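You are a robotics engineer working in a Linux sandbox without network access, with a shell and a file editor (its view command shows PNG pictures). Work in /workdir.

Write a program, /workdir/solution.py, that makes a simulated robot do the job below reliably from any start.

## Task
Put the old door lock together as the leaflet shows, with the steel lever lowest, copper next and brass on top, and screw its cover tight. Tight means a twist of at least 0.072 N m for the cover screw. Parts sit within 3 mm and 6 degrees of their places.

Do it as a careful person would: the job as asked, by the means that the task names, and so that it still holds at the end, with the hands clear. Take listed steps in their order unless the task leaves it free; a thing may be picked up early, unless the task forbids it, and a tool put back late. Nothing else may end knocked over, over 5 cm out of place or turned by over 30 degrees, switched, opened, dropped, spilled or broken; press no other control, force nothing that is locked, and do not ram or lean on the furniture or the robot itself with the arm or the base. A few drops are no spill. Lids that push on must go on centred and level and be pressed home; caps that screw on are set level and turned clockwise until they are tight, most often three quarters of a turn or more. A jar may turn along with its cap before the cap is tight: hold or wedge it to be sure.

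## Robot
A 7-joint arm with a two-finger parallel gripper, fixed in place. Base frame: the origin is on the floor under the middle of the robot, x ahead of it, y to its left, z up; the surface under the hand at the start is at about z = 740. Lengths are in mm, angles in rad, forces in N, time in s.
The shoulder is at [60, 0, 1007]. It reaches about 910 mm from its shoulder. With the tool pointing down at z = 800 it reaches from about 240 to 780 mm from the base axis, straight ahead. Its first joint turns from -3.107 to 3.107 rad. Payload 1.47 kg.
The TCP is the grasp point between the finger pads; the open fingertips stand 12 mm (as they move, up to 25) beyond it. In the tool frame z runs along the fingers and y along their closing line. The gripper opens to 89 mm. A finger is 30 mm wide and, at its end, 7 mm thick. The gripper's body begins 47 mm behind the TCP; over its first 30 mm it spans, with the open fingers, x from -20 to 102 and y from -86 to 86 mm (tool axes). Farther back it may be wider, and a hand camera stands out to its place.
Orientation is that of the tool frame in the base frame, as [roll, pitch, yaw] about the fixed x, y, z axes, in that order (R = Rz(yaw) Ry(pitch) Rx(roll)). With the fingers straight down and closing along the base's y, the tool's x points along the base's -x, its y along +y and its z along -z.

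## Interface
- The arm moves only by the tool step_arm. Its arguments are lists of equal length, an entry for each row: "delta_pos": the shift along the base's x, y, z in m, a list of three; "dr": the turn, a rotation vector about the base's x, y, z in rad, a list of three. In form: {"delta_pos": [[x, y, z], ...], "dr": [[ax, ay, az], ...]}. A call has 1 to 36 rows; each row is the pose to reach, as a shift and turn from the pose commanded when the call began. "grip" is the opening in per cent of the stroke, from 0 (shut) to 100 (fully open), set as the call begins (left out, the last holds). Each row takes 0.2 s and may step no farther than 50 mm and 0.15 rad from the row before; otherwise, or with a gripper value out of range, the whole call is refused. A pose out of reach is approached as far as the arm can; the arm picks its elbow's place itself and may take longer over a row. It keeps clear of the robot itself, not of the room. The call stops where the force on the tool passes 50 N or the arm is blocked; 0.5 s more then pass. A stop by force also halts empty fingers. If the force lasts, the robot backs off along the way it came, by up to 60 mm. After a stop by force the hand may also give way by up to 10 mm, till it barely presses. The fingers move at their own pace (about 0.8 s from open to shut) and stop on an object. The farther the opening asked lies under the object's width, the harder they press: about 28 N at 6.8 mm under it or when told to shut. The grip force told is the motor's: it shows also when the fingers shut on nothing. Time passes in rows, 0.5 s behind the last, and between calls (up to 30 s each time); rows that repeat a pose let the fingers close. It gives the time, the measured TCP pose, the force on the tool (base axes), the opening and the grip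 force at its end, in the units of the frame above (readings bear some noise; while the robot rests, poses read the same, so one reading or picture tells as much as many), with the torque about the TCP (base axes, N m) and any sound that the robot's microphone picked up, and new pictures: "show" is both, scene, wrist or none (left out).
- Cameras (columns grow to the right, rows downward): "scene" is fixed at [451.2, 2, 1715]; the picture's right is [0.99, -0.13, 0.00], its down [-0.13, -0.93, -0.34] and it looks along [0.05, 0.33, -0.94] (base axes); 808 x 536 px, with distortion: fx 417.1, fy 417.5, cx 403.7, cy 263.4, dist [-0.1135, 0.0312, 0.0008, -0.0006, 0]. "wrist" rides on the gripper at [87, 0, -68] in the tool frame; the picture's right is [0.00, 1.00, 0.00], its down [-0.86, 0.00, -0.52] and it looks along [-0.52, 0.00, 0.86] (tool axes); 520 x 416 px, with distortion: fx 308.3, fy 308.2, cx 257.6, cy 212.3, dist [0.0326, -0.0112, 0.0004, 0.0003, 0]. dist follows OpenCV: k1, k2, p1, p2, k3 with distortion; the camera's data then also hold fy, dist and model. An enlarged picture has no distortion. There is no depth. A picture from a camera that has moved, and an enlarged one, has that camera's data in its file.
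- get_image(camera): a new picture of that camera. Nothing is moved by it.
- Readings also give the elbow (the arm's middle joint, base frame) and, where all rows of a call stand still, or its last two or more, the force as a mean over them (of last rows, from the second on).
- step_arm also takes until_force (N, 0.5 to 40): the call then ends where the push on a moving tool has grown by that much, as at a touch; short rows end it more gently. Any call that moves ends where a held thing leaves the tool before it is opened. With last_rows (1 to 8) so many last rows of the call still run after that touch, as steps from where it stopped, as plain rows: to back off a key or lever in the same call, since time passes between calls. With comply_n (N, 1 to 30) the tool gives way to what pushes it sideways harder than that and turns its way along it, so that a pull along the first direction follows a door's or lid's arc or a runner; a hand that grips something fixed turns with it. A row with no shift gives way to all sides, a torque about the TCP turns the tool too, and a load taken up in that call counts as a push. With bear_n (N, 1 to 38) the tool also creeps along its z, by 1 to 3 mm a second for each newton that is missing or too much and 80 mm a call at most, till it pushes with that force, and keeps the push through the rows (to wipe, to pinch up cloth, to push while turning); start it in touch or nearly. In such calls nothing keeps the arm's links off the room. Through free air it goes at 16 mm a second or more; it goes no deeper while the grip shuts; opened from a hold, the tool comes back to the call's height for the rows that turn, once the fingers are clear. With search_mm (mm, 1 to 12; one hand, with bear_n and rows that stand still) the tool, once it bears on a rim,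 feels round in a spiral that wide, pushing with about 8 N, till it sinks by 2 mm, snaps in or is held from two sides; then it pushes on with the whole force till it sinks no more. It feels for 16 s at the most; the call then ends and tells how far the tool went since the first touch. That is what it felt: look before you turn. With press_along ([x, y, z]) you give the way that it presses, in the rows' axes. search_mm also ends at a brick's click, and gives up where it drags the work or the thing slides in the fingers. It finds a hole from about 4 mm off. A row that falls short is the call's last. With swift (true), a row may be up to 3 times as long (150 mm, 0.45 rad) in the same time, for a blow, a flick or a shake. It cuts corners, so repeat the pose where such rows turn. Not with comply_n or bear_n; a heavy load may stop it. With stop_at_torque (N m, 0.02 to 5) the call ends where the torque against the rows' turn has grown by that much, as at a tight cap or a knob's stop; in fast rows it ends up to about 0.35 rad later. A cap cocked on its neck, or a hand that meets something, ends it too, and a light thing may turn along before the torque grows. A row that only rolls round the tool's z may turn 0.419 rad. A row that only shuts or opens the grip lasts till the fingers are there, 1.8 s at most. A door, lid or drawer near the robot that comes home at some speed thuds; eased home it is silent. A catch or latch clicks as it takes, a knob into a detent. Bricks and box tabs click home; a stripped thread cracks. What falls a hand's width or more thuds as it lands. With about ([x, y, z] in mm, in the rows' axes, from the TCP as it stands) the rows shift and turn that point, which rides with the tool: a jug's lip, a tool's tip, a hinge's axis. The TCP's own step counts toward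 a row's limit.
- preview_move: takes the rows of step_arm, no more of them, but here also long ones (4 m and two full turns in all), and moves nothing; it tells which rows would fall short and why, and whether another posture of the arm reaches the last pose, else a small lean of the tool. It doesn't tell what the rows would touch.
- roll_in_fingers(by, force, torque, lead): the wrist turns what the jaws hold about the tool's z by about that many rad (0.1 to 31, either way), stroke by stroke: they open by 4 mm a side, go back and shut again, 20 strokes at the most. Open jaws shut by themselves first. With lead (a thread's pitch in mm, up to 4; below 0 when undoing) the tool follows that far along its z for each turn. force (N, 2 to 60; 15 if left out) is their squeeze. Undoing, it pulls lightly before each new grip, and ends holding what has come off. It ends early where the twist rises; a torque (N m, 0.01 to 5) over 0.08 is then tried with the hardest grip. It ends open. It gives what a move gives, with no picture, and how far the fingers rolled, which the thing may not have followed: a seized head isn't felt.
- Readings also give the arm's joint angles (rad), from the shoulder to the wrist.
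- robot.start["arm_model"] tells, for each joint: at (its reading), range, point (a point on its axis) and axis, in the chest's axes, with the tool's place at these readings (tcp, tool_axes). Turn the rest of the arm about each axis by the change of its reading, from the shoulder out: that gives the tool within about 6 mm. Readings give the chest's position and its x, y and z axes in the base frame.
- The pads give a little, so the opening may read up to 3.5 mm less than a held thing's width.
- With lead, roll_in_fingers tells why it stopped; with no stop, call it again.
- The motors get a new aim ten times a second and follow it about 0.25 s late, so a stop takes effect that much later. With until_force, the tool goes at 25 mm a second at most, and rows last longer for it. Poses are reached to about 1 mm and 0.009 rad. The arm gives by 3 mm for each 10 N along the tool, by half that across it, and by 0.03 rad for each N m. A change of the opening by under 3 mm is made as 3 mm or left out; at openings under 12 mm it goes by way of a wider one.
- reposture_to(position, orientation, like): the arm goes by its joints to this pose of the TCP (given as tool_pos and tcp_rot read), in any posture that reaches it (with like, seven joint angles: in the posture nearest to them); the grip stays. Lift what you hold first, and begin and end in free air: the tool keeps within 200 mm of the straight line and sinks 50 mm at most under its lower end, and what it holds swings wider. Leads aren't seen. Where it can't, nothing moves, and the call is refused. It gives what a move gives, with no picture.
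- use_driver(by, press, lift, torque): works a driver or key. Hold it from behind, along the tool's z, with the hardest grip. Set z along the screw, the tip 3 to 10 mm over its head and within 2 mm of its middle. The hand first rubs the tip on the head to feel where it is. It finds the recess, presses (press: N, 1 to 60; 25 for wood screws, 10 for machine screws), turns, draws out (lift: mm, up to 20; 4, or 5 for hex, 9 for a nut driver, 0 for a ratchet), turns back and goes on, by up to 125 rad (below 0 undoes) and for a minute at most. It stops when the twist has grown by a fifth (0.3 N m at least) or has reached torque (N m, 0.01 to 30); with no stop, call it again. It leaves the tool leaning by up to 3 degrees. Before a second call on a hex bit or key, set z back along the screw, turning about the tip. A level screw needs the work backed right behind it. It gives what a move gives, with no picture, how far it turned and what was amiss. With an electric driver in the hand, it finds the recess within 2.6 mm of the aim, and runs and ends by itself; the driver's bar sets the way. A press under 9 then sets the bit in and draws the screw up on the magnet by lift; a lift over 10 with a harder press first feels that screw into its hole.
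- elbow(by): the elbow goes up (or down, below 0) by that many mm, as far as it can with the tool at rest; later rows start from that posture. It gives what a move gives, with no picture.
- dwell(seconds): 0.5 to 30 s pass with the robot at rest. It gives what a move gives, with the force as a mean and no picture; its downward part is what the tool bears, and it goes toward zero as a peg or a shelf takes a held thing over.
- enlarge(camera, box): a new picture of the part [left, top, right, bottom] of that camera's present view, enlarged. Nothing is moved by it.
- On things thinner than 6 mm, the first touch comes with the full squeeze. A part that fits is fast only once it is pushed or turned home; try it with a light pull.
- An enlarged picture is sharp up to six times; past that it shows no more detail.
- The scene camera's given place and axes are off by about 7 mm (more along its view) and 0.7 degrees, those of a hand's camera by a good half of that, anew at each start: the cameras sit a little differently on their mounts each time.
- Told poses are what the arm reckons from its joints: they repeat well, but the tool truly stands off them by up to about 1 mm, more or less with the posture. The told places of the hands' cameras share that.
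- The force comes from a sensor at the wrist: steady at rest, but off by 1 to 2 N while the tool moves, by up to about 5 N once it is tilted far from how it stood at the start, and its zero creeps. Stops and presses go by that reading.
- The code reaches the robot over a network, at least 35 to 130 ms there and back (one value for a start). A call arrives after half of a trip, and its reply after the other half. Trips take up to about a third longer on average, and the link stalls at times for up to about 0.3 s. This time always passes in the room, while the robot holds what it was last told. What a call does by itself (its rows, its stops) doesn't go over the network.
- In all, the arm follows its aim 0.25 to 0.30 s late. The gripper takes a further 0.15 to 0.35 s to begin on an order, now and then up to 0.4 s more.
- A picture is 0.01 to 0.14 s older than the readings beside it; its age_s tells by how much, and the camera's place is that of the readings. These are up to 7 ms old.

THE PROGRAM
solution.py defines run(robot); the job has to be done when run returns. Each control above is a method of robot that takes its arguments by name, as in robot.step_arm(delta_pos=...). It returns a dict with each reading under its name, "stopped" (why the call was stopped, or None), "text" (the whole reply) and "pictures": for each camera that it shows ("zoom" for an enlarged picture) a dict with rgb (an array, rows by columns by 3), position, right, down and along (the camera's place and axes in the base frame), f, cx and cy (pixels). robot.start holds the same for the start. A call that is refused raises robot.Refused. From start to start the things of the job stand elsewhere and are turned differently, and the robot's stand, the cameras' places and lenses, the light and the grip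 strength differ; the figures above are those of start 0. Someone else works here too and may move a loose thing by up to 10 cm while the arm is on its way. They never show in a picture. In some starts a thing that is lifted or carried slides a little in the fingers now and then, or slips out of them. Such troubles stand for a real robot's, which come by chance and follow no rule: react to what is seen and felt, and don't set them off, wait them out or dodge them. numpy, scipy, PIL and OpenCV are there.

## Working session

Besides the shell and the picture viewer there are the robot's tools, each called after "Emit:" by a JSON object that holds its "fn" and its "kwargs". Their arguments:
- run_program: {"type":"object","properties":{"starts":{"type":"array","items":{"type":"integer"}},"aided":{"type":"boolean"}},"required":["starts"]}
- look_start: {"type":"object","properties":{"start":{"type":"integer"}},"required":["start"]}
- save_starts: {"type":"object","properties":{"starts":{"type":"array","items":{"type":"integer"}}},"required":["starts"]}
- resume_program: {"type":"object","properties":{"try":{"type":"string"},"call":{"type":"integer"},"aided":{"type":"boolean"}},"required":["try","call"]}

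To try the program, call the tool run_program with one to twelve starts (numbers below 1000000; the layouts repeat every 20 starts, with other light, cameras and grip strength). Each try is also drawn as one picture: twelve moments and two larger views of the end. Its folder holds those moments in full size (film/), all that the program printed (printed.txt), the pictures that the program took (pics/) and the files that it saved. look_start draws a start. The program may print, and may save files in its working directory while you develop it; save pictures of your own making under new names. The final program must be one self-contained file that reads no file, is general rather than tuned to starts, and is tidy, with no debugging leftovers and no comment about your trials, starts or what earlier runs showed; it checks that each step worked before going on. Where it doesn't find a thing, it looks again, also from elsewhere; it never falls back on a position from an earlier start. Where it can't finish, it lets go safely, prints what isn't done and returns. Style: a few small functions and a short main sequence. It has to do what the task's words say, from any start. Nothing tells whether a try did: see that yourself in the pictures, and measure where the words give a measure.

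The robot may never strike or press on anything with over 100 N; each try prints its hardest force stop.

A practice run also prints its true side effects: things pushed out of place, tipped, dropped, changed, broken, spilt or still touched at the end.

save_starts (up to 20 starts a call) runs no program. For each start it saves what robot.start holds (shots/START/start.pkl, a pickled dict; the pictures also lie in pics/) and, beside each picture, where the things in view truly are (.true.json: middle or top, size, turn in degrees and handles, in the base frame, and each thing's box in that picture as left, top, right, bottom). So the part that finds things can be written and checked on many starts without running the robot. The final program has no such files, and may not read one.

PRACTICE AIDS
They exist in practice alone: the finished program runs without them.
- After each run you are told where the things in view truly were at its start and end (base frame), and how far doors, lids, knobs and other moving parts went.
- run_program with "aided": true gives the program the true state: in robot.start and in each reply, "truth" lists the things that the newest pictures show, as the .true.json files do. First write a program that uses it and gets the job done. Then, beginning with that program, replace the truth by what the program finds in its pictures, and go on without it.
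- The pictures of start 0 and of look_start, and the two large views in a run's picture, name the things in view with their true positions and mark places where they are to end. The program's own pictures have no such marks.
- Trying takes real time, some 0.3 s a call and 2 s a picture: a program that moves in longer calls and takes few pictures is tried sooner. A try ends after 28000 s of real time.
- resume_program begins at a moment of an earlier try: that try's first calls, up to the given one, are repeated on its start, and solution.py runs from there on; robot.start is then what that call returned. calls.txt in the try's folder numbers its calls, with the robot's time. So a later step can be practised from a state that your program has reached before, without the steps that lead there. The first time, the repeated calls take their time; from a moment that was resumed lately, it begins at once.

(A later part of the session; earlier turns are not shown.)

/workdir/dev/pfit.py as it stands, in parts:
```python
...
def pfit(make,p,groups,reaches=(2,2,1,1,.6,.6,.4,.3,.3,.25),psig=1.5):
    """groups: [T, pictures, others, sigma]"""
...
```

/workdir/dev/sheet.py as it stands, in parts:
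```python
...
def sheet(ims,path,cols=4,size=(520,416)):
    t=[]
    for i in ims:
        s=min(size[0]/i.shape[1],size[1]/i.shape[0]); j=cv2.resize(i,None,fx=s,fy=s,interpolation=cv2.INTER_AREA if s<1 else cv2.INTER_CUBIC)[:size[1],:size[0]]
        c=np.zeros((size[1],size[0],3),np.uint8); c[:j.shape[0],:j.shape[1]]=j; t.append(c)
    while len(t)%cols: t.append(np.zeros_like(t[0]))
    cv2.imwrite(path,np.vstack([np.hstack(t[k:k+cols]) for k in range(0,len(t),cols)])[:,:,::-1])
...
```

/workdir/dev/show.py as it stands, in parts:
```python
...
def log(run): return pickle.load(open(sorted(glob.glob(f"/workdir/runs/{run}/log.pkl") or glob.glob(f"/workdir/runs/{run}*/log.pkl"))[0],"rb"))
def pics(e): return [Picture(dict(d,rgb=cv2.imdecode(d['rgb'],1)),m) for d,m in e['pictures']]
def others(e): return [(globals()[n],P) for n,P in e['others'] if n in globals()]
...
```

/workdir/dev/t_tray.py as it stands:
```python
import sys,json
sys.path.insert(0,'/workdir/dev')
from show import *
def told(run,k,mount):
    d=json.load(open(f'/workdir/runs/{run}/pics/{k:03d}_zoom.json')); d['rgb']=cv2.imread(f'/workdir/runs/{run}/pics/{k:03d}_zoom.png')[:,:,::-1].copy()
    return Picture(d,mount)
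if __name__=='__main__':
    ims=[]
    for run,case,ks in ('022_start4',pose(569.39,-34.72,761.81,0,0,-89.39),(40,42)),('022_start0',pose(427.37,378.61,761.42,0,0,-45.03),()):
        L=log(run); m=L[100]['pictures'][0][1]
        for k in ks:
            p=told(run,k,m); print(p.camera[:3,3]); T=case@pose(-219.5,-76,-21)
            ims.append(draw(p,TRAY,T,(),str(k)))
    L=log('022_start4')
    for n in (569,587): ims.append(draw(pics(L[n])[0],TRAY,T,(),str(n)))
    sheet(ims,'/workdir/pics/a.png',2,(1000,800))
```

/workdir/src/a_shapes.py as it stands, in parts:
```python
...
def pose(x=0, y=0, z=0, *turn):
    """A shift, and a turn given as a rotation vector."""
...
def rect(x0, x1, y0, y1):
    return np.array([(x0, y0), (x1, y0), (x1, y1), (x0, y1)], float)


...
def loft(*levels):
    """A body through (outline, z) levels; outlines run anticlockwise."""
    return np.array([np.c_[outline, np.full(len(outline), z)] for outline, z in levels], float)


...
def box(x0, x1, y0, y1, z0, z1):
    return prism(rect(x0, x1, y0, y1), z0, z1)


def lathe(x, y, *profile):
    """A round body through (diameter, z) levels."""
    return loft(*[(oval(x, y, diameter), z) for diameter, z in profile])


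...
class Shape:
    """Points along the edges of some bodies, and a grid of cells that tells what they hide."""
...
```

View /workdir/pics/a.png

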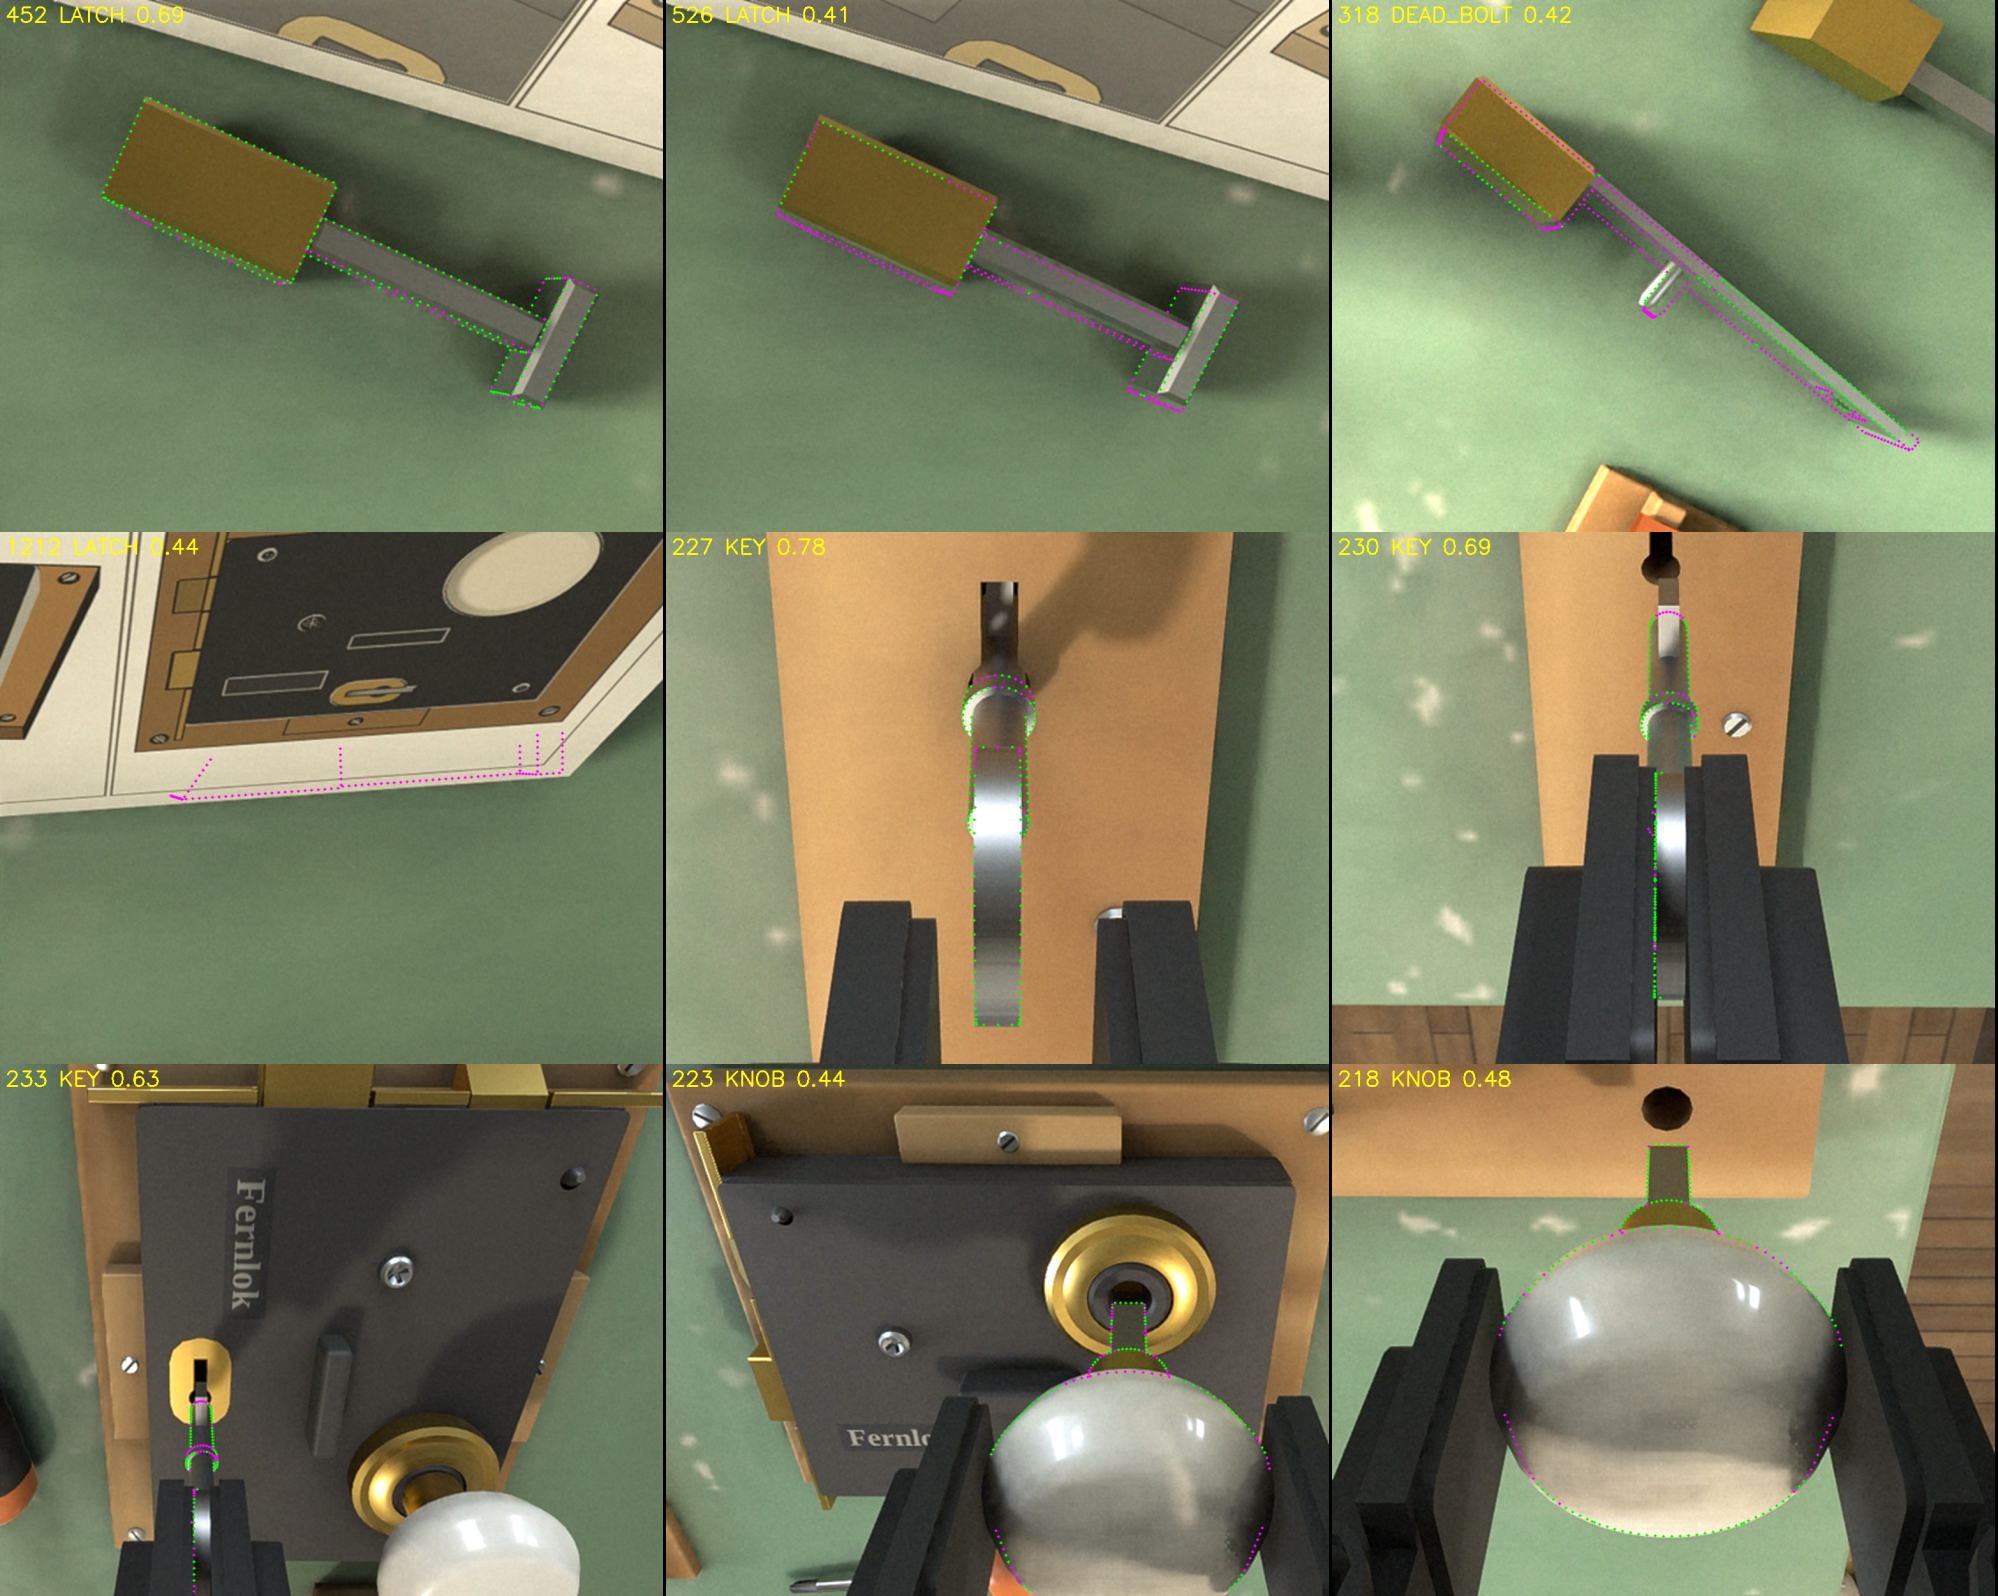

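```bash
cd /workdir; cat > dev/p_latch.py <<'E'
from pfit import *
def make(x0,x1,x2,w,h,c,k,s,sh,sc,f0,f1,fw,fh,fc):
    return Shape([loft((rect(x0,x2,-w+c,w-c),0),(rect(x0,x2,-w,w),k),(rect(x1,x2,-w,w),h)),
      loft((rect(x2,f0,-s+sc,s-sc),0),(rect(x2,f0,-s,s),k),(rect(x2,f0,-s,s),sh)),
      loft((rect(f0+fc,f1,-fw+fc,fw-fc),0),(rect(f0,f1,-fw,fw),k),(rect(f0,f1,-fw,fw),fh))])
L=log('022_start4'); G=[]
for n,sg in (578,[2,2,2,2,2,2]),(605,[2,2,5,3,3,2]),(882,[2,2,2,2,2,2]),(452,[2,2,2,2,2,2]),(48,[2,2,1,1,1,2]),(438,[2,2,1,1,1,2]),(441,[2,2,2,2,2,2]),(533,[2,2,2,2,2,2]),(528,[2,2,2,2,2,2]):
    e=L[n]; G.append([e['R'],pics(e)[:1],others(e),sg])
for g in G[:3]: g[0]=g[0]@pose(0,0,-1)
ims=pfit(make,dict(x0=-42,x1=-31.4,x2=-6.4,w=9,h=14,c=1.5,k=2,s=3,sh=7.5,sc=1,f0=36.5,f1=42,fw=11,fh=13,fc=1.5),G,reaches=(.8,.6,.6,.5,.4,.4,.3,.3,.25),psig=.6)
sheet(ims,'/workdir/pics/a.png',3,(660,528))
E
cd dev; python3 p_latch.py
```

```text
[0.54, 0.64, 0.66, 0.64, 0.84, 0.71, 0.81, 0.64, 0.59]
x0=-41.91(±0.30), x1=-31.37(±0.30), x2=-6.36(±0.26), w=9.02(±0.06), h=14.50(±0.12), c=1.15(±0.11), k=2.06(±0.24), s=3.07(±0.06), sh=7.97(±0.13), sc=0.97(±0.10), f0=36.48(±0.28), f1=41.84(±0.28), fw=11.08(±0.11), fh=12.53(±0.16), fc=1.16(±0.14)
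[[ 0.34 -0.49  1.44  0.04  0.44 -0.71]
 [-1.33  1.09 -3.64 -1.89  1.52  0.4 ]
 [-0.07  0.27  0.55  4.03  2.13 -0.94]
 [ 0.12  0.13  0.95 -0.17  0.31 -0.09]
 [-0.04 -0.13 -0.38 -0.3   0.24  0.01]
 [-0.02 -0.42 -0.75 -0.37 -0.11  0.04]
 [ 0.06  1.16 -1.   -0.46 -0.11  0.02]
 [ 0.27 -0.23  0.71  0.41  1.33 -0.21]
 [ 0.42 -0.06  0.57 -0.35  0.76  0.02]]
```

View /workdir/pics/a.png

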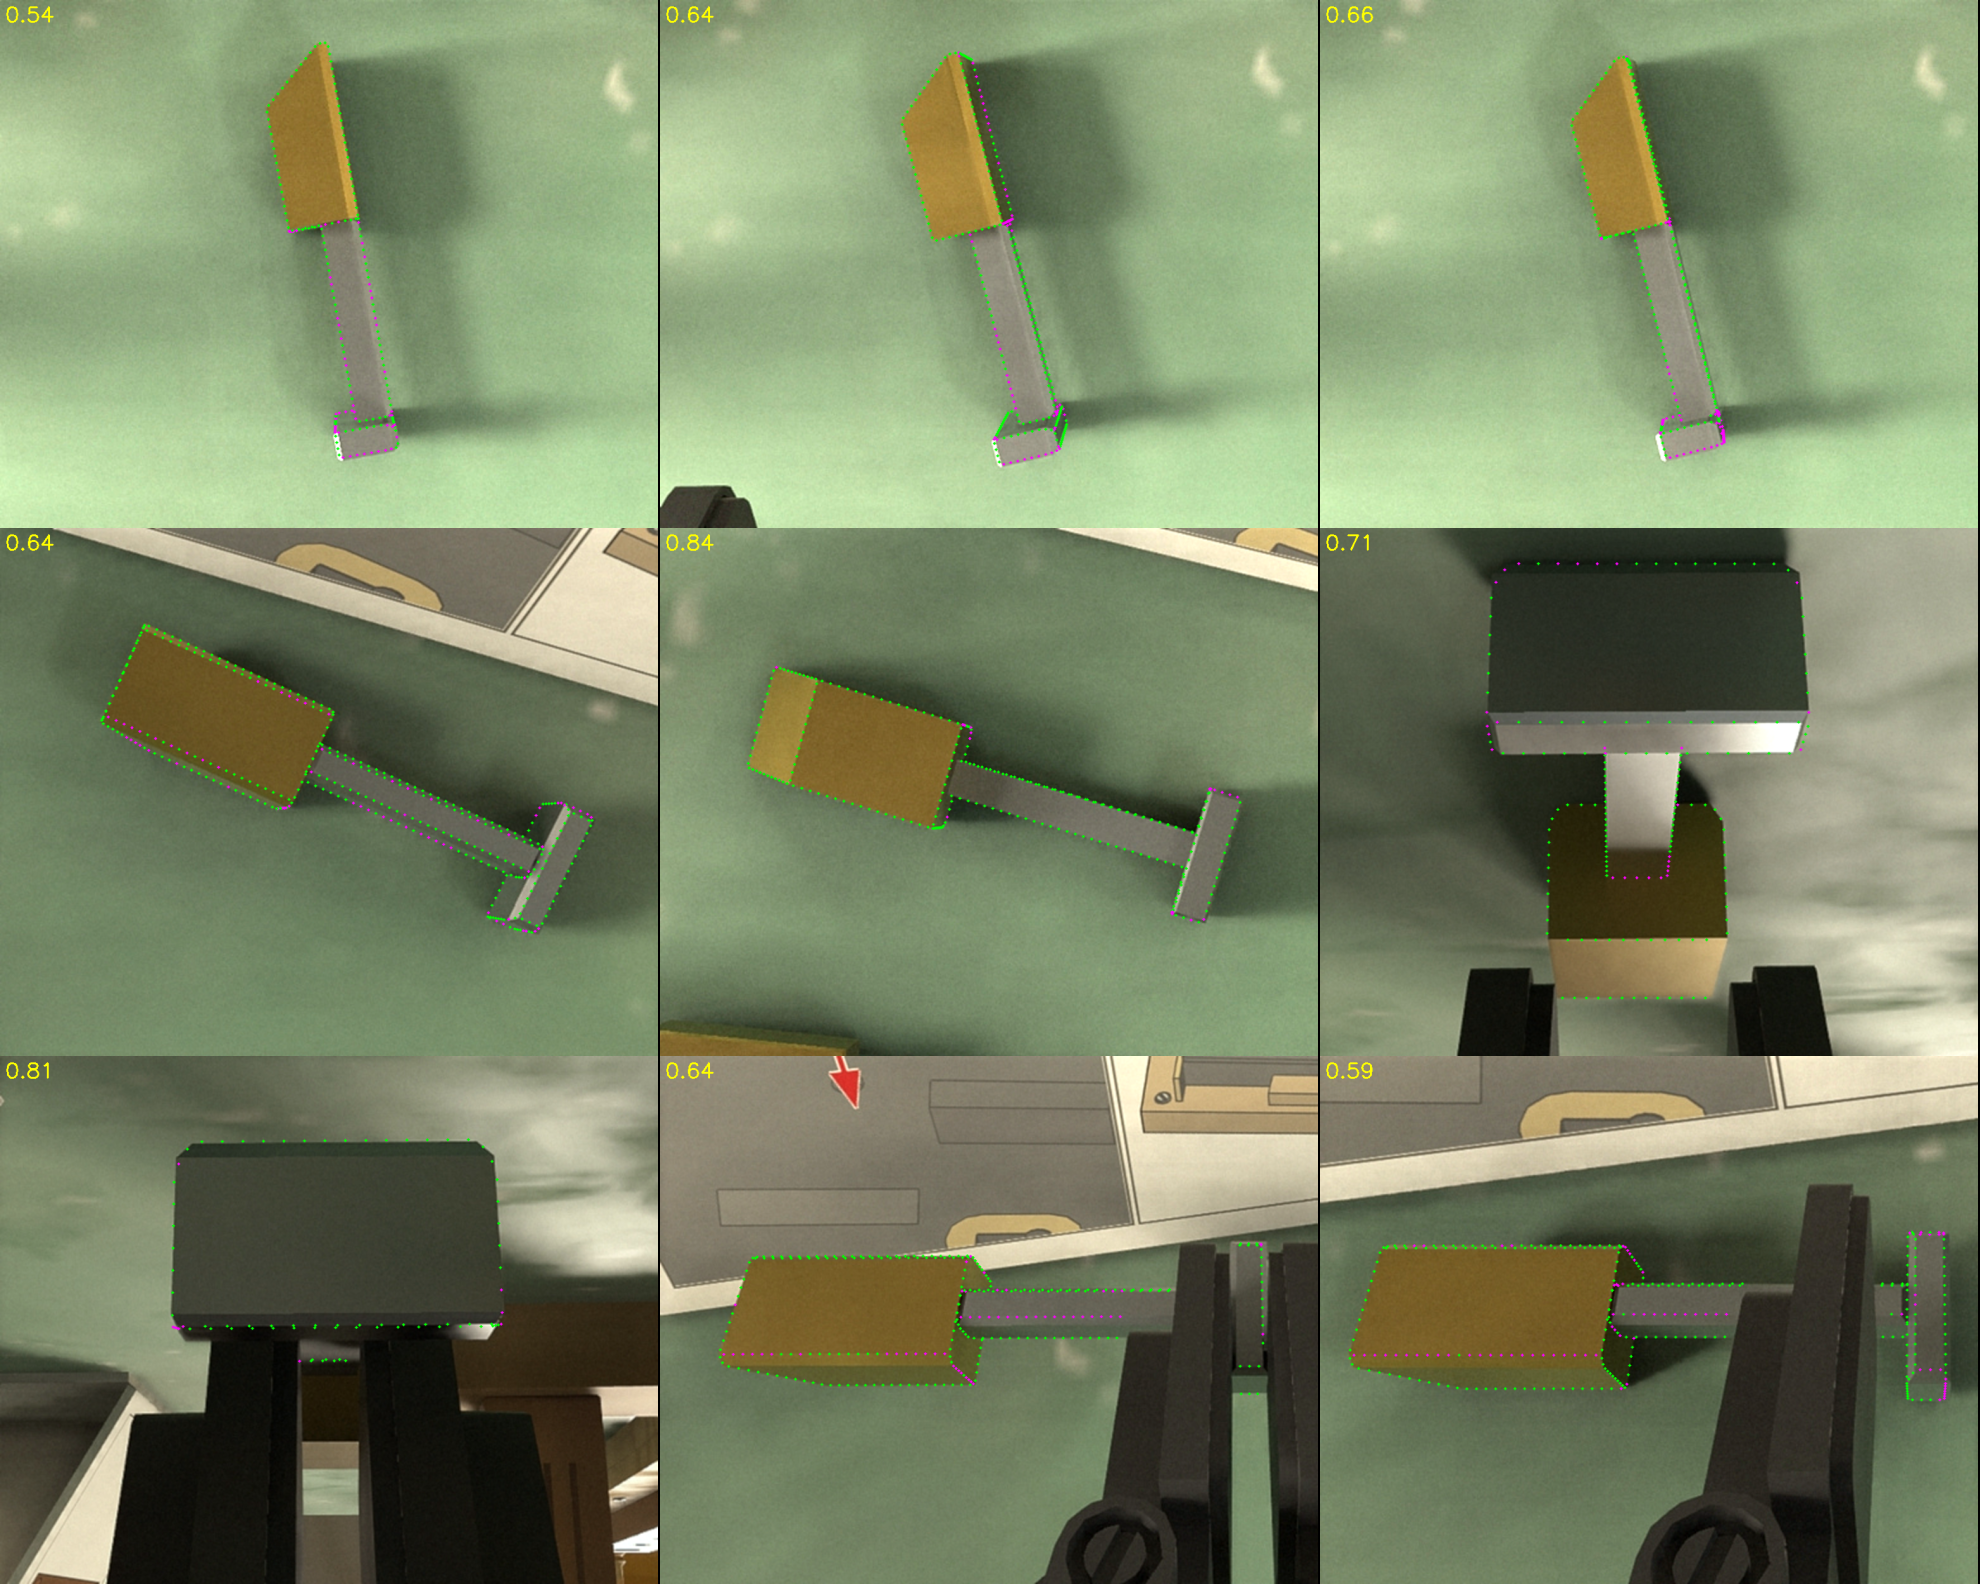

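```bash
cd /workdir; grep "DEAD_BOLT fit 0.[5-9]" runs/022_start4/debug.txt | awk '{print $1,$4,$6,$7,$8,$9}' | tr '\n' ';' | cut -c1-3000; echo;  grep "DEAD_BOLT fit 0.[5-9]" runs/022_start0/debug.txt | awk '{print $1,$4,$6,$7,$8,$9}' | tr '\n' ';' | cut -c1-1500
```

```text
[43] 0.61 [-225. 68. -13.] moved;[45] 0.62 [-225. 68. -13.] moved;[229] 0.74 [-226. 69. -13.] moved;[230] 0.64 [-226. 69. -13.] moved;[231] 0.72 [-226. 69. 27.] moved;[232] 0.73 [-226. 70. 27.] moved;[233] 0.73 [-226. 70. 27.] moved;[234] 0.73 [-226. 70. 27.] moved;[235] 0.73 [-226. 70. 27.] moved;[240] 0.65 [-280. 55. -7.] moved;[244] 0.75 [-280. 56. -7.] moved;[266] 0.50 [-278. 54. -3.] moved;[267] 0.54 [-278. 54. -4.] moved;[283] 0.53 [-278. 54. -3.] moved;[291] 0.54 [-278. 54. -4.] moved;[292] 0.53 [-278. 54. -3.] moved;[293] 0.54 [-278. 54. -4.] moved;[296] 0.50 [-279. 54. -4.] moved;[300] 0.52 [-281. 54. -3.] moved;[301] 0.51 [-275. 53. -4.] moved;[306] 0.53 [-278. 54. -3.] moved;[307] 0.53 [-278. 54. -4.] moved;[313] 0.54 [-278. 54. -4.] moved;[322] 0.67 [-279. 54. 39.] moved;[323] 0.68 [-279. 54. 39.] moved;[325] 0.60 [-280. 55. 33.] moved;[326] 0.74 [-278. 56. 36.] moved;[327] 0.74 [-278. 56. 36.] moved;[328] 0.72 [-281. 55. 37.] moved;[329] 0.74 [-281. 55. 37.] moved;[335] 0.57 [-284. 42. -12.] moved;[339] 0.60 [-283. 42. -12.] moved;[340] 0.66 [-287. 46. -13.] moved;[342] 0.57 [-286. 47. -16.] moved;[344] 0.58 [-284. 42. -12.] moved;[348] 0.69 [-287. 46. -13.] moved;[401] 0.52 [-286. 46. -12.] moved;[408] 0.50 [-286. 46. -12.] moved;[415] 0.51 [-286. 45. -12.] moved;[423] 0.72 [-287. 46. -12.] moved;[424] 0.76 [-287. 47. -13.] moved;[425] 0.71 [-287. 47. 27.] moved;[426] 0.72 [-287. 47. 27.] moved;[427] 0.72 [-287. 47. 27.] moved;[428] 0.72 [-287. 47. 27.] moved;[429] 0.72 [-287. 47. 27.]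 moved;[430] 0.71 [-21. -17. 31.] moved;[431] 0.72 [-21. -17. 31.] moved;[432] 0.72 [-21. -17. 31.] moved;[433] 0.72 [-21. -17. 31.] moved;[434] 0.72 [-21. -17. 31.] moved;[436] 0.78 [-21. -15. 7.] moved;

[43] 0.74 [-244. 63. -13.] moved;[45] 0.75 [-244. 63. -13.] moved;[241] 0.87 [-244. 64. -13.] moved;[242] 0.83 [-244. 64. -13.] moved;[244] 0.73 [-243. 64. 9.] moved;[245] 0.79 [-243. 64. 9.] moved;[248] 0.79 [-243. 64. 9.] moved;[249] 0.79 [-243. 64. 9.] moved;[250] 0.80 [-242. 64. 9.] moved;[251] 0.79 [-243. 64. 9.] moved;[252] 0.76 [-242. 27. -13.] moved;[254] 0.51 [-242. 29. -12.] moved;[260] 0.78 [-242. 27. -13.] moved;[261] 0.84 [-242. 26. -13.] moved;[262] 0.67 [-242. 26. -13.] moved;[263] 0.73 [-242. 26. -13.] moved;[266] 0.58 [-242. 26. -13.] moved;[267] 0.67 [-242. 26. -13.] moved;[268] 0.83 [-242. 26. -13.] moved;[274] 0.62 [-242. 27. -13.] moved;[275] 0.82 [-242. 26. -13.] moved;[276] 0.53 [-242. 27. -9.] moved;[282] 0.85 [-242. 26. -13.] moved;[283] 0.84 [-242. 26. -13.] moved;[285] 0.51 [-243. 27. -17.] moved;[291] 0.84 [-242. 26. -13.] moved;[293] 0.63 [-243. 27. -20.] moved;[299] 0.84 [-242. 26. -13.] moved;[307] 0.85 [-242. 26. -13.] moved;[308] 0.84 [-242. 26. -13.] moved;[309] 0.82 [-242. 26. -13.] moved;[310] 0.82 [-242. 26. -13.] moved;[311] 0.71 [-242. 26. -13.] moved;[312] 0.73 [-242. 26. -13.] moved;[313] 0.79 [-242. 26. -13.] moved;[314] 0.76 [-242. 26. -13.] moved;[315] 0.84 [-242. 26. -13.] moved;[316] 0.82 [-242. 26. -13.] moved;[317] 0.82 [-242. 26. -13.] moved;[319] 0.78 [-242. 26. -13.] moved;[320] 0.76 [-242. 26. -13.] moved;[321] 0.76 [-242. 26. -13.] moved;[322] 0.84 [-242. 26. -13.] moved;[323] 0.82 [-242. 26. -13.] moved;[324] 0.74 [-242. 2
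```

```bash
cd /workdir; cat > dev/p_dead.py <<'E'
from pfit import *
def make(x0,x2,w,h,c,k,s,sh,x3,p,ph,pt):
    return Shape([loft((rect(x0,x2,-w+c,w-c),0),(rect(x0,x2,-w,w),k),(rect(x0,x2,-w,w),h)),box(x2,x3,-s,s,0,sh),lathe(p,0,(5,sh),(5,ph),(3,pt))],[box(44.5,56.4,-3.5,3.5,0,sh)])
G=[]
for run,ns in ('022_start4',(45,230,244,323,329,424,433,436)),('022_start0',(45,)):
  L=log(run)
  for n in ns:
    e=L[n]; G.append([e['R'],pics(e)[:1],others(e),[2,2,2,1,1,2]])
ims=pfit(make,dict(x0=-65.5,x2=-31.6,w=12.8,h=14.3,c=1.15,k=2,s=10,sh=3,x3=65.5,p=-.6,ph=13,pt=15),G,reaches=(.8,.6,.6,.5,.4,.4,.3,.3,.25),psig=.6)
sheet(ims,'/workdir/pics/a.png',3,(660,528))
E
cd dev; python3 p_dead.py
```

```text
[0.62, 0.72, 0.75, 0.68, 0.75, 0.74, 0.7, 0.73, 0.76]
x0=-65.36(±0.29), x2=-31.65(±0.24), w=12.85(±0.07), h=14.04(±0.12), c=1.68(±0.27), k=1.71(±0.11), s=9.94(±0.05), sh=3.00(±0.08), x3=65.49(±0.20), p=-0.64(±0.22), ph=13.07(±0.46), pt=15.20(±0.27)
[[-0.04 -0.06 -0.14  0.    0.64 -0.03]
 [ 0.13  0.08  0.06 -0.02  0.35 -0.18]
 [-0.05 -0.14  0.92  0.13 -0.09  0.01]
 [ 0.17 -0.17 -0.37 -0.48  0.05 -0.35]
 [ 0.24 -0.47 -1.08 -0.22  0.06 -0.27]
 [ 0.16 -0.13  0.04  0.17 -0.05  0.  ]
 [ 0.03  0.1  -0.11 -0.21 -0.01  0.01]
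 [-0.    0.16  0.02 -0.17  0.07  0.01]
 [-0.   -0.08 -0.19 -0.37  0.46 -0.04]]
```

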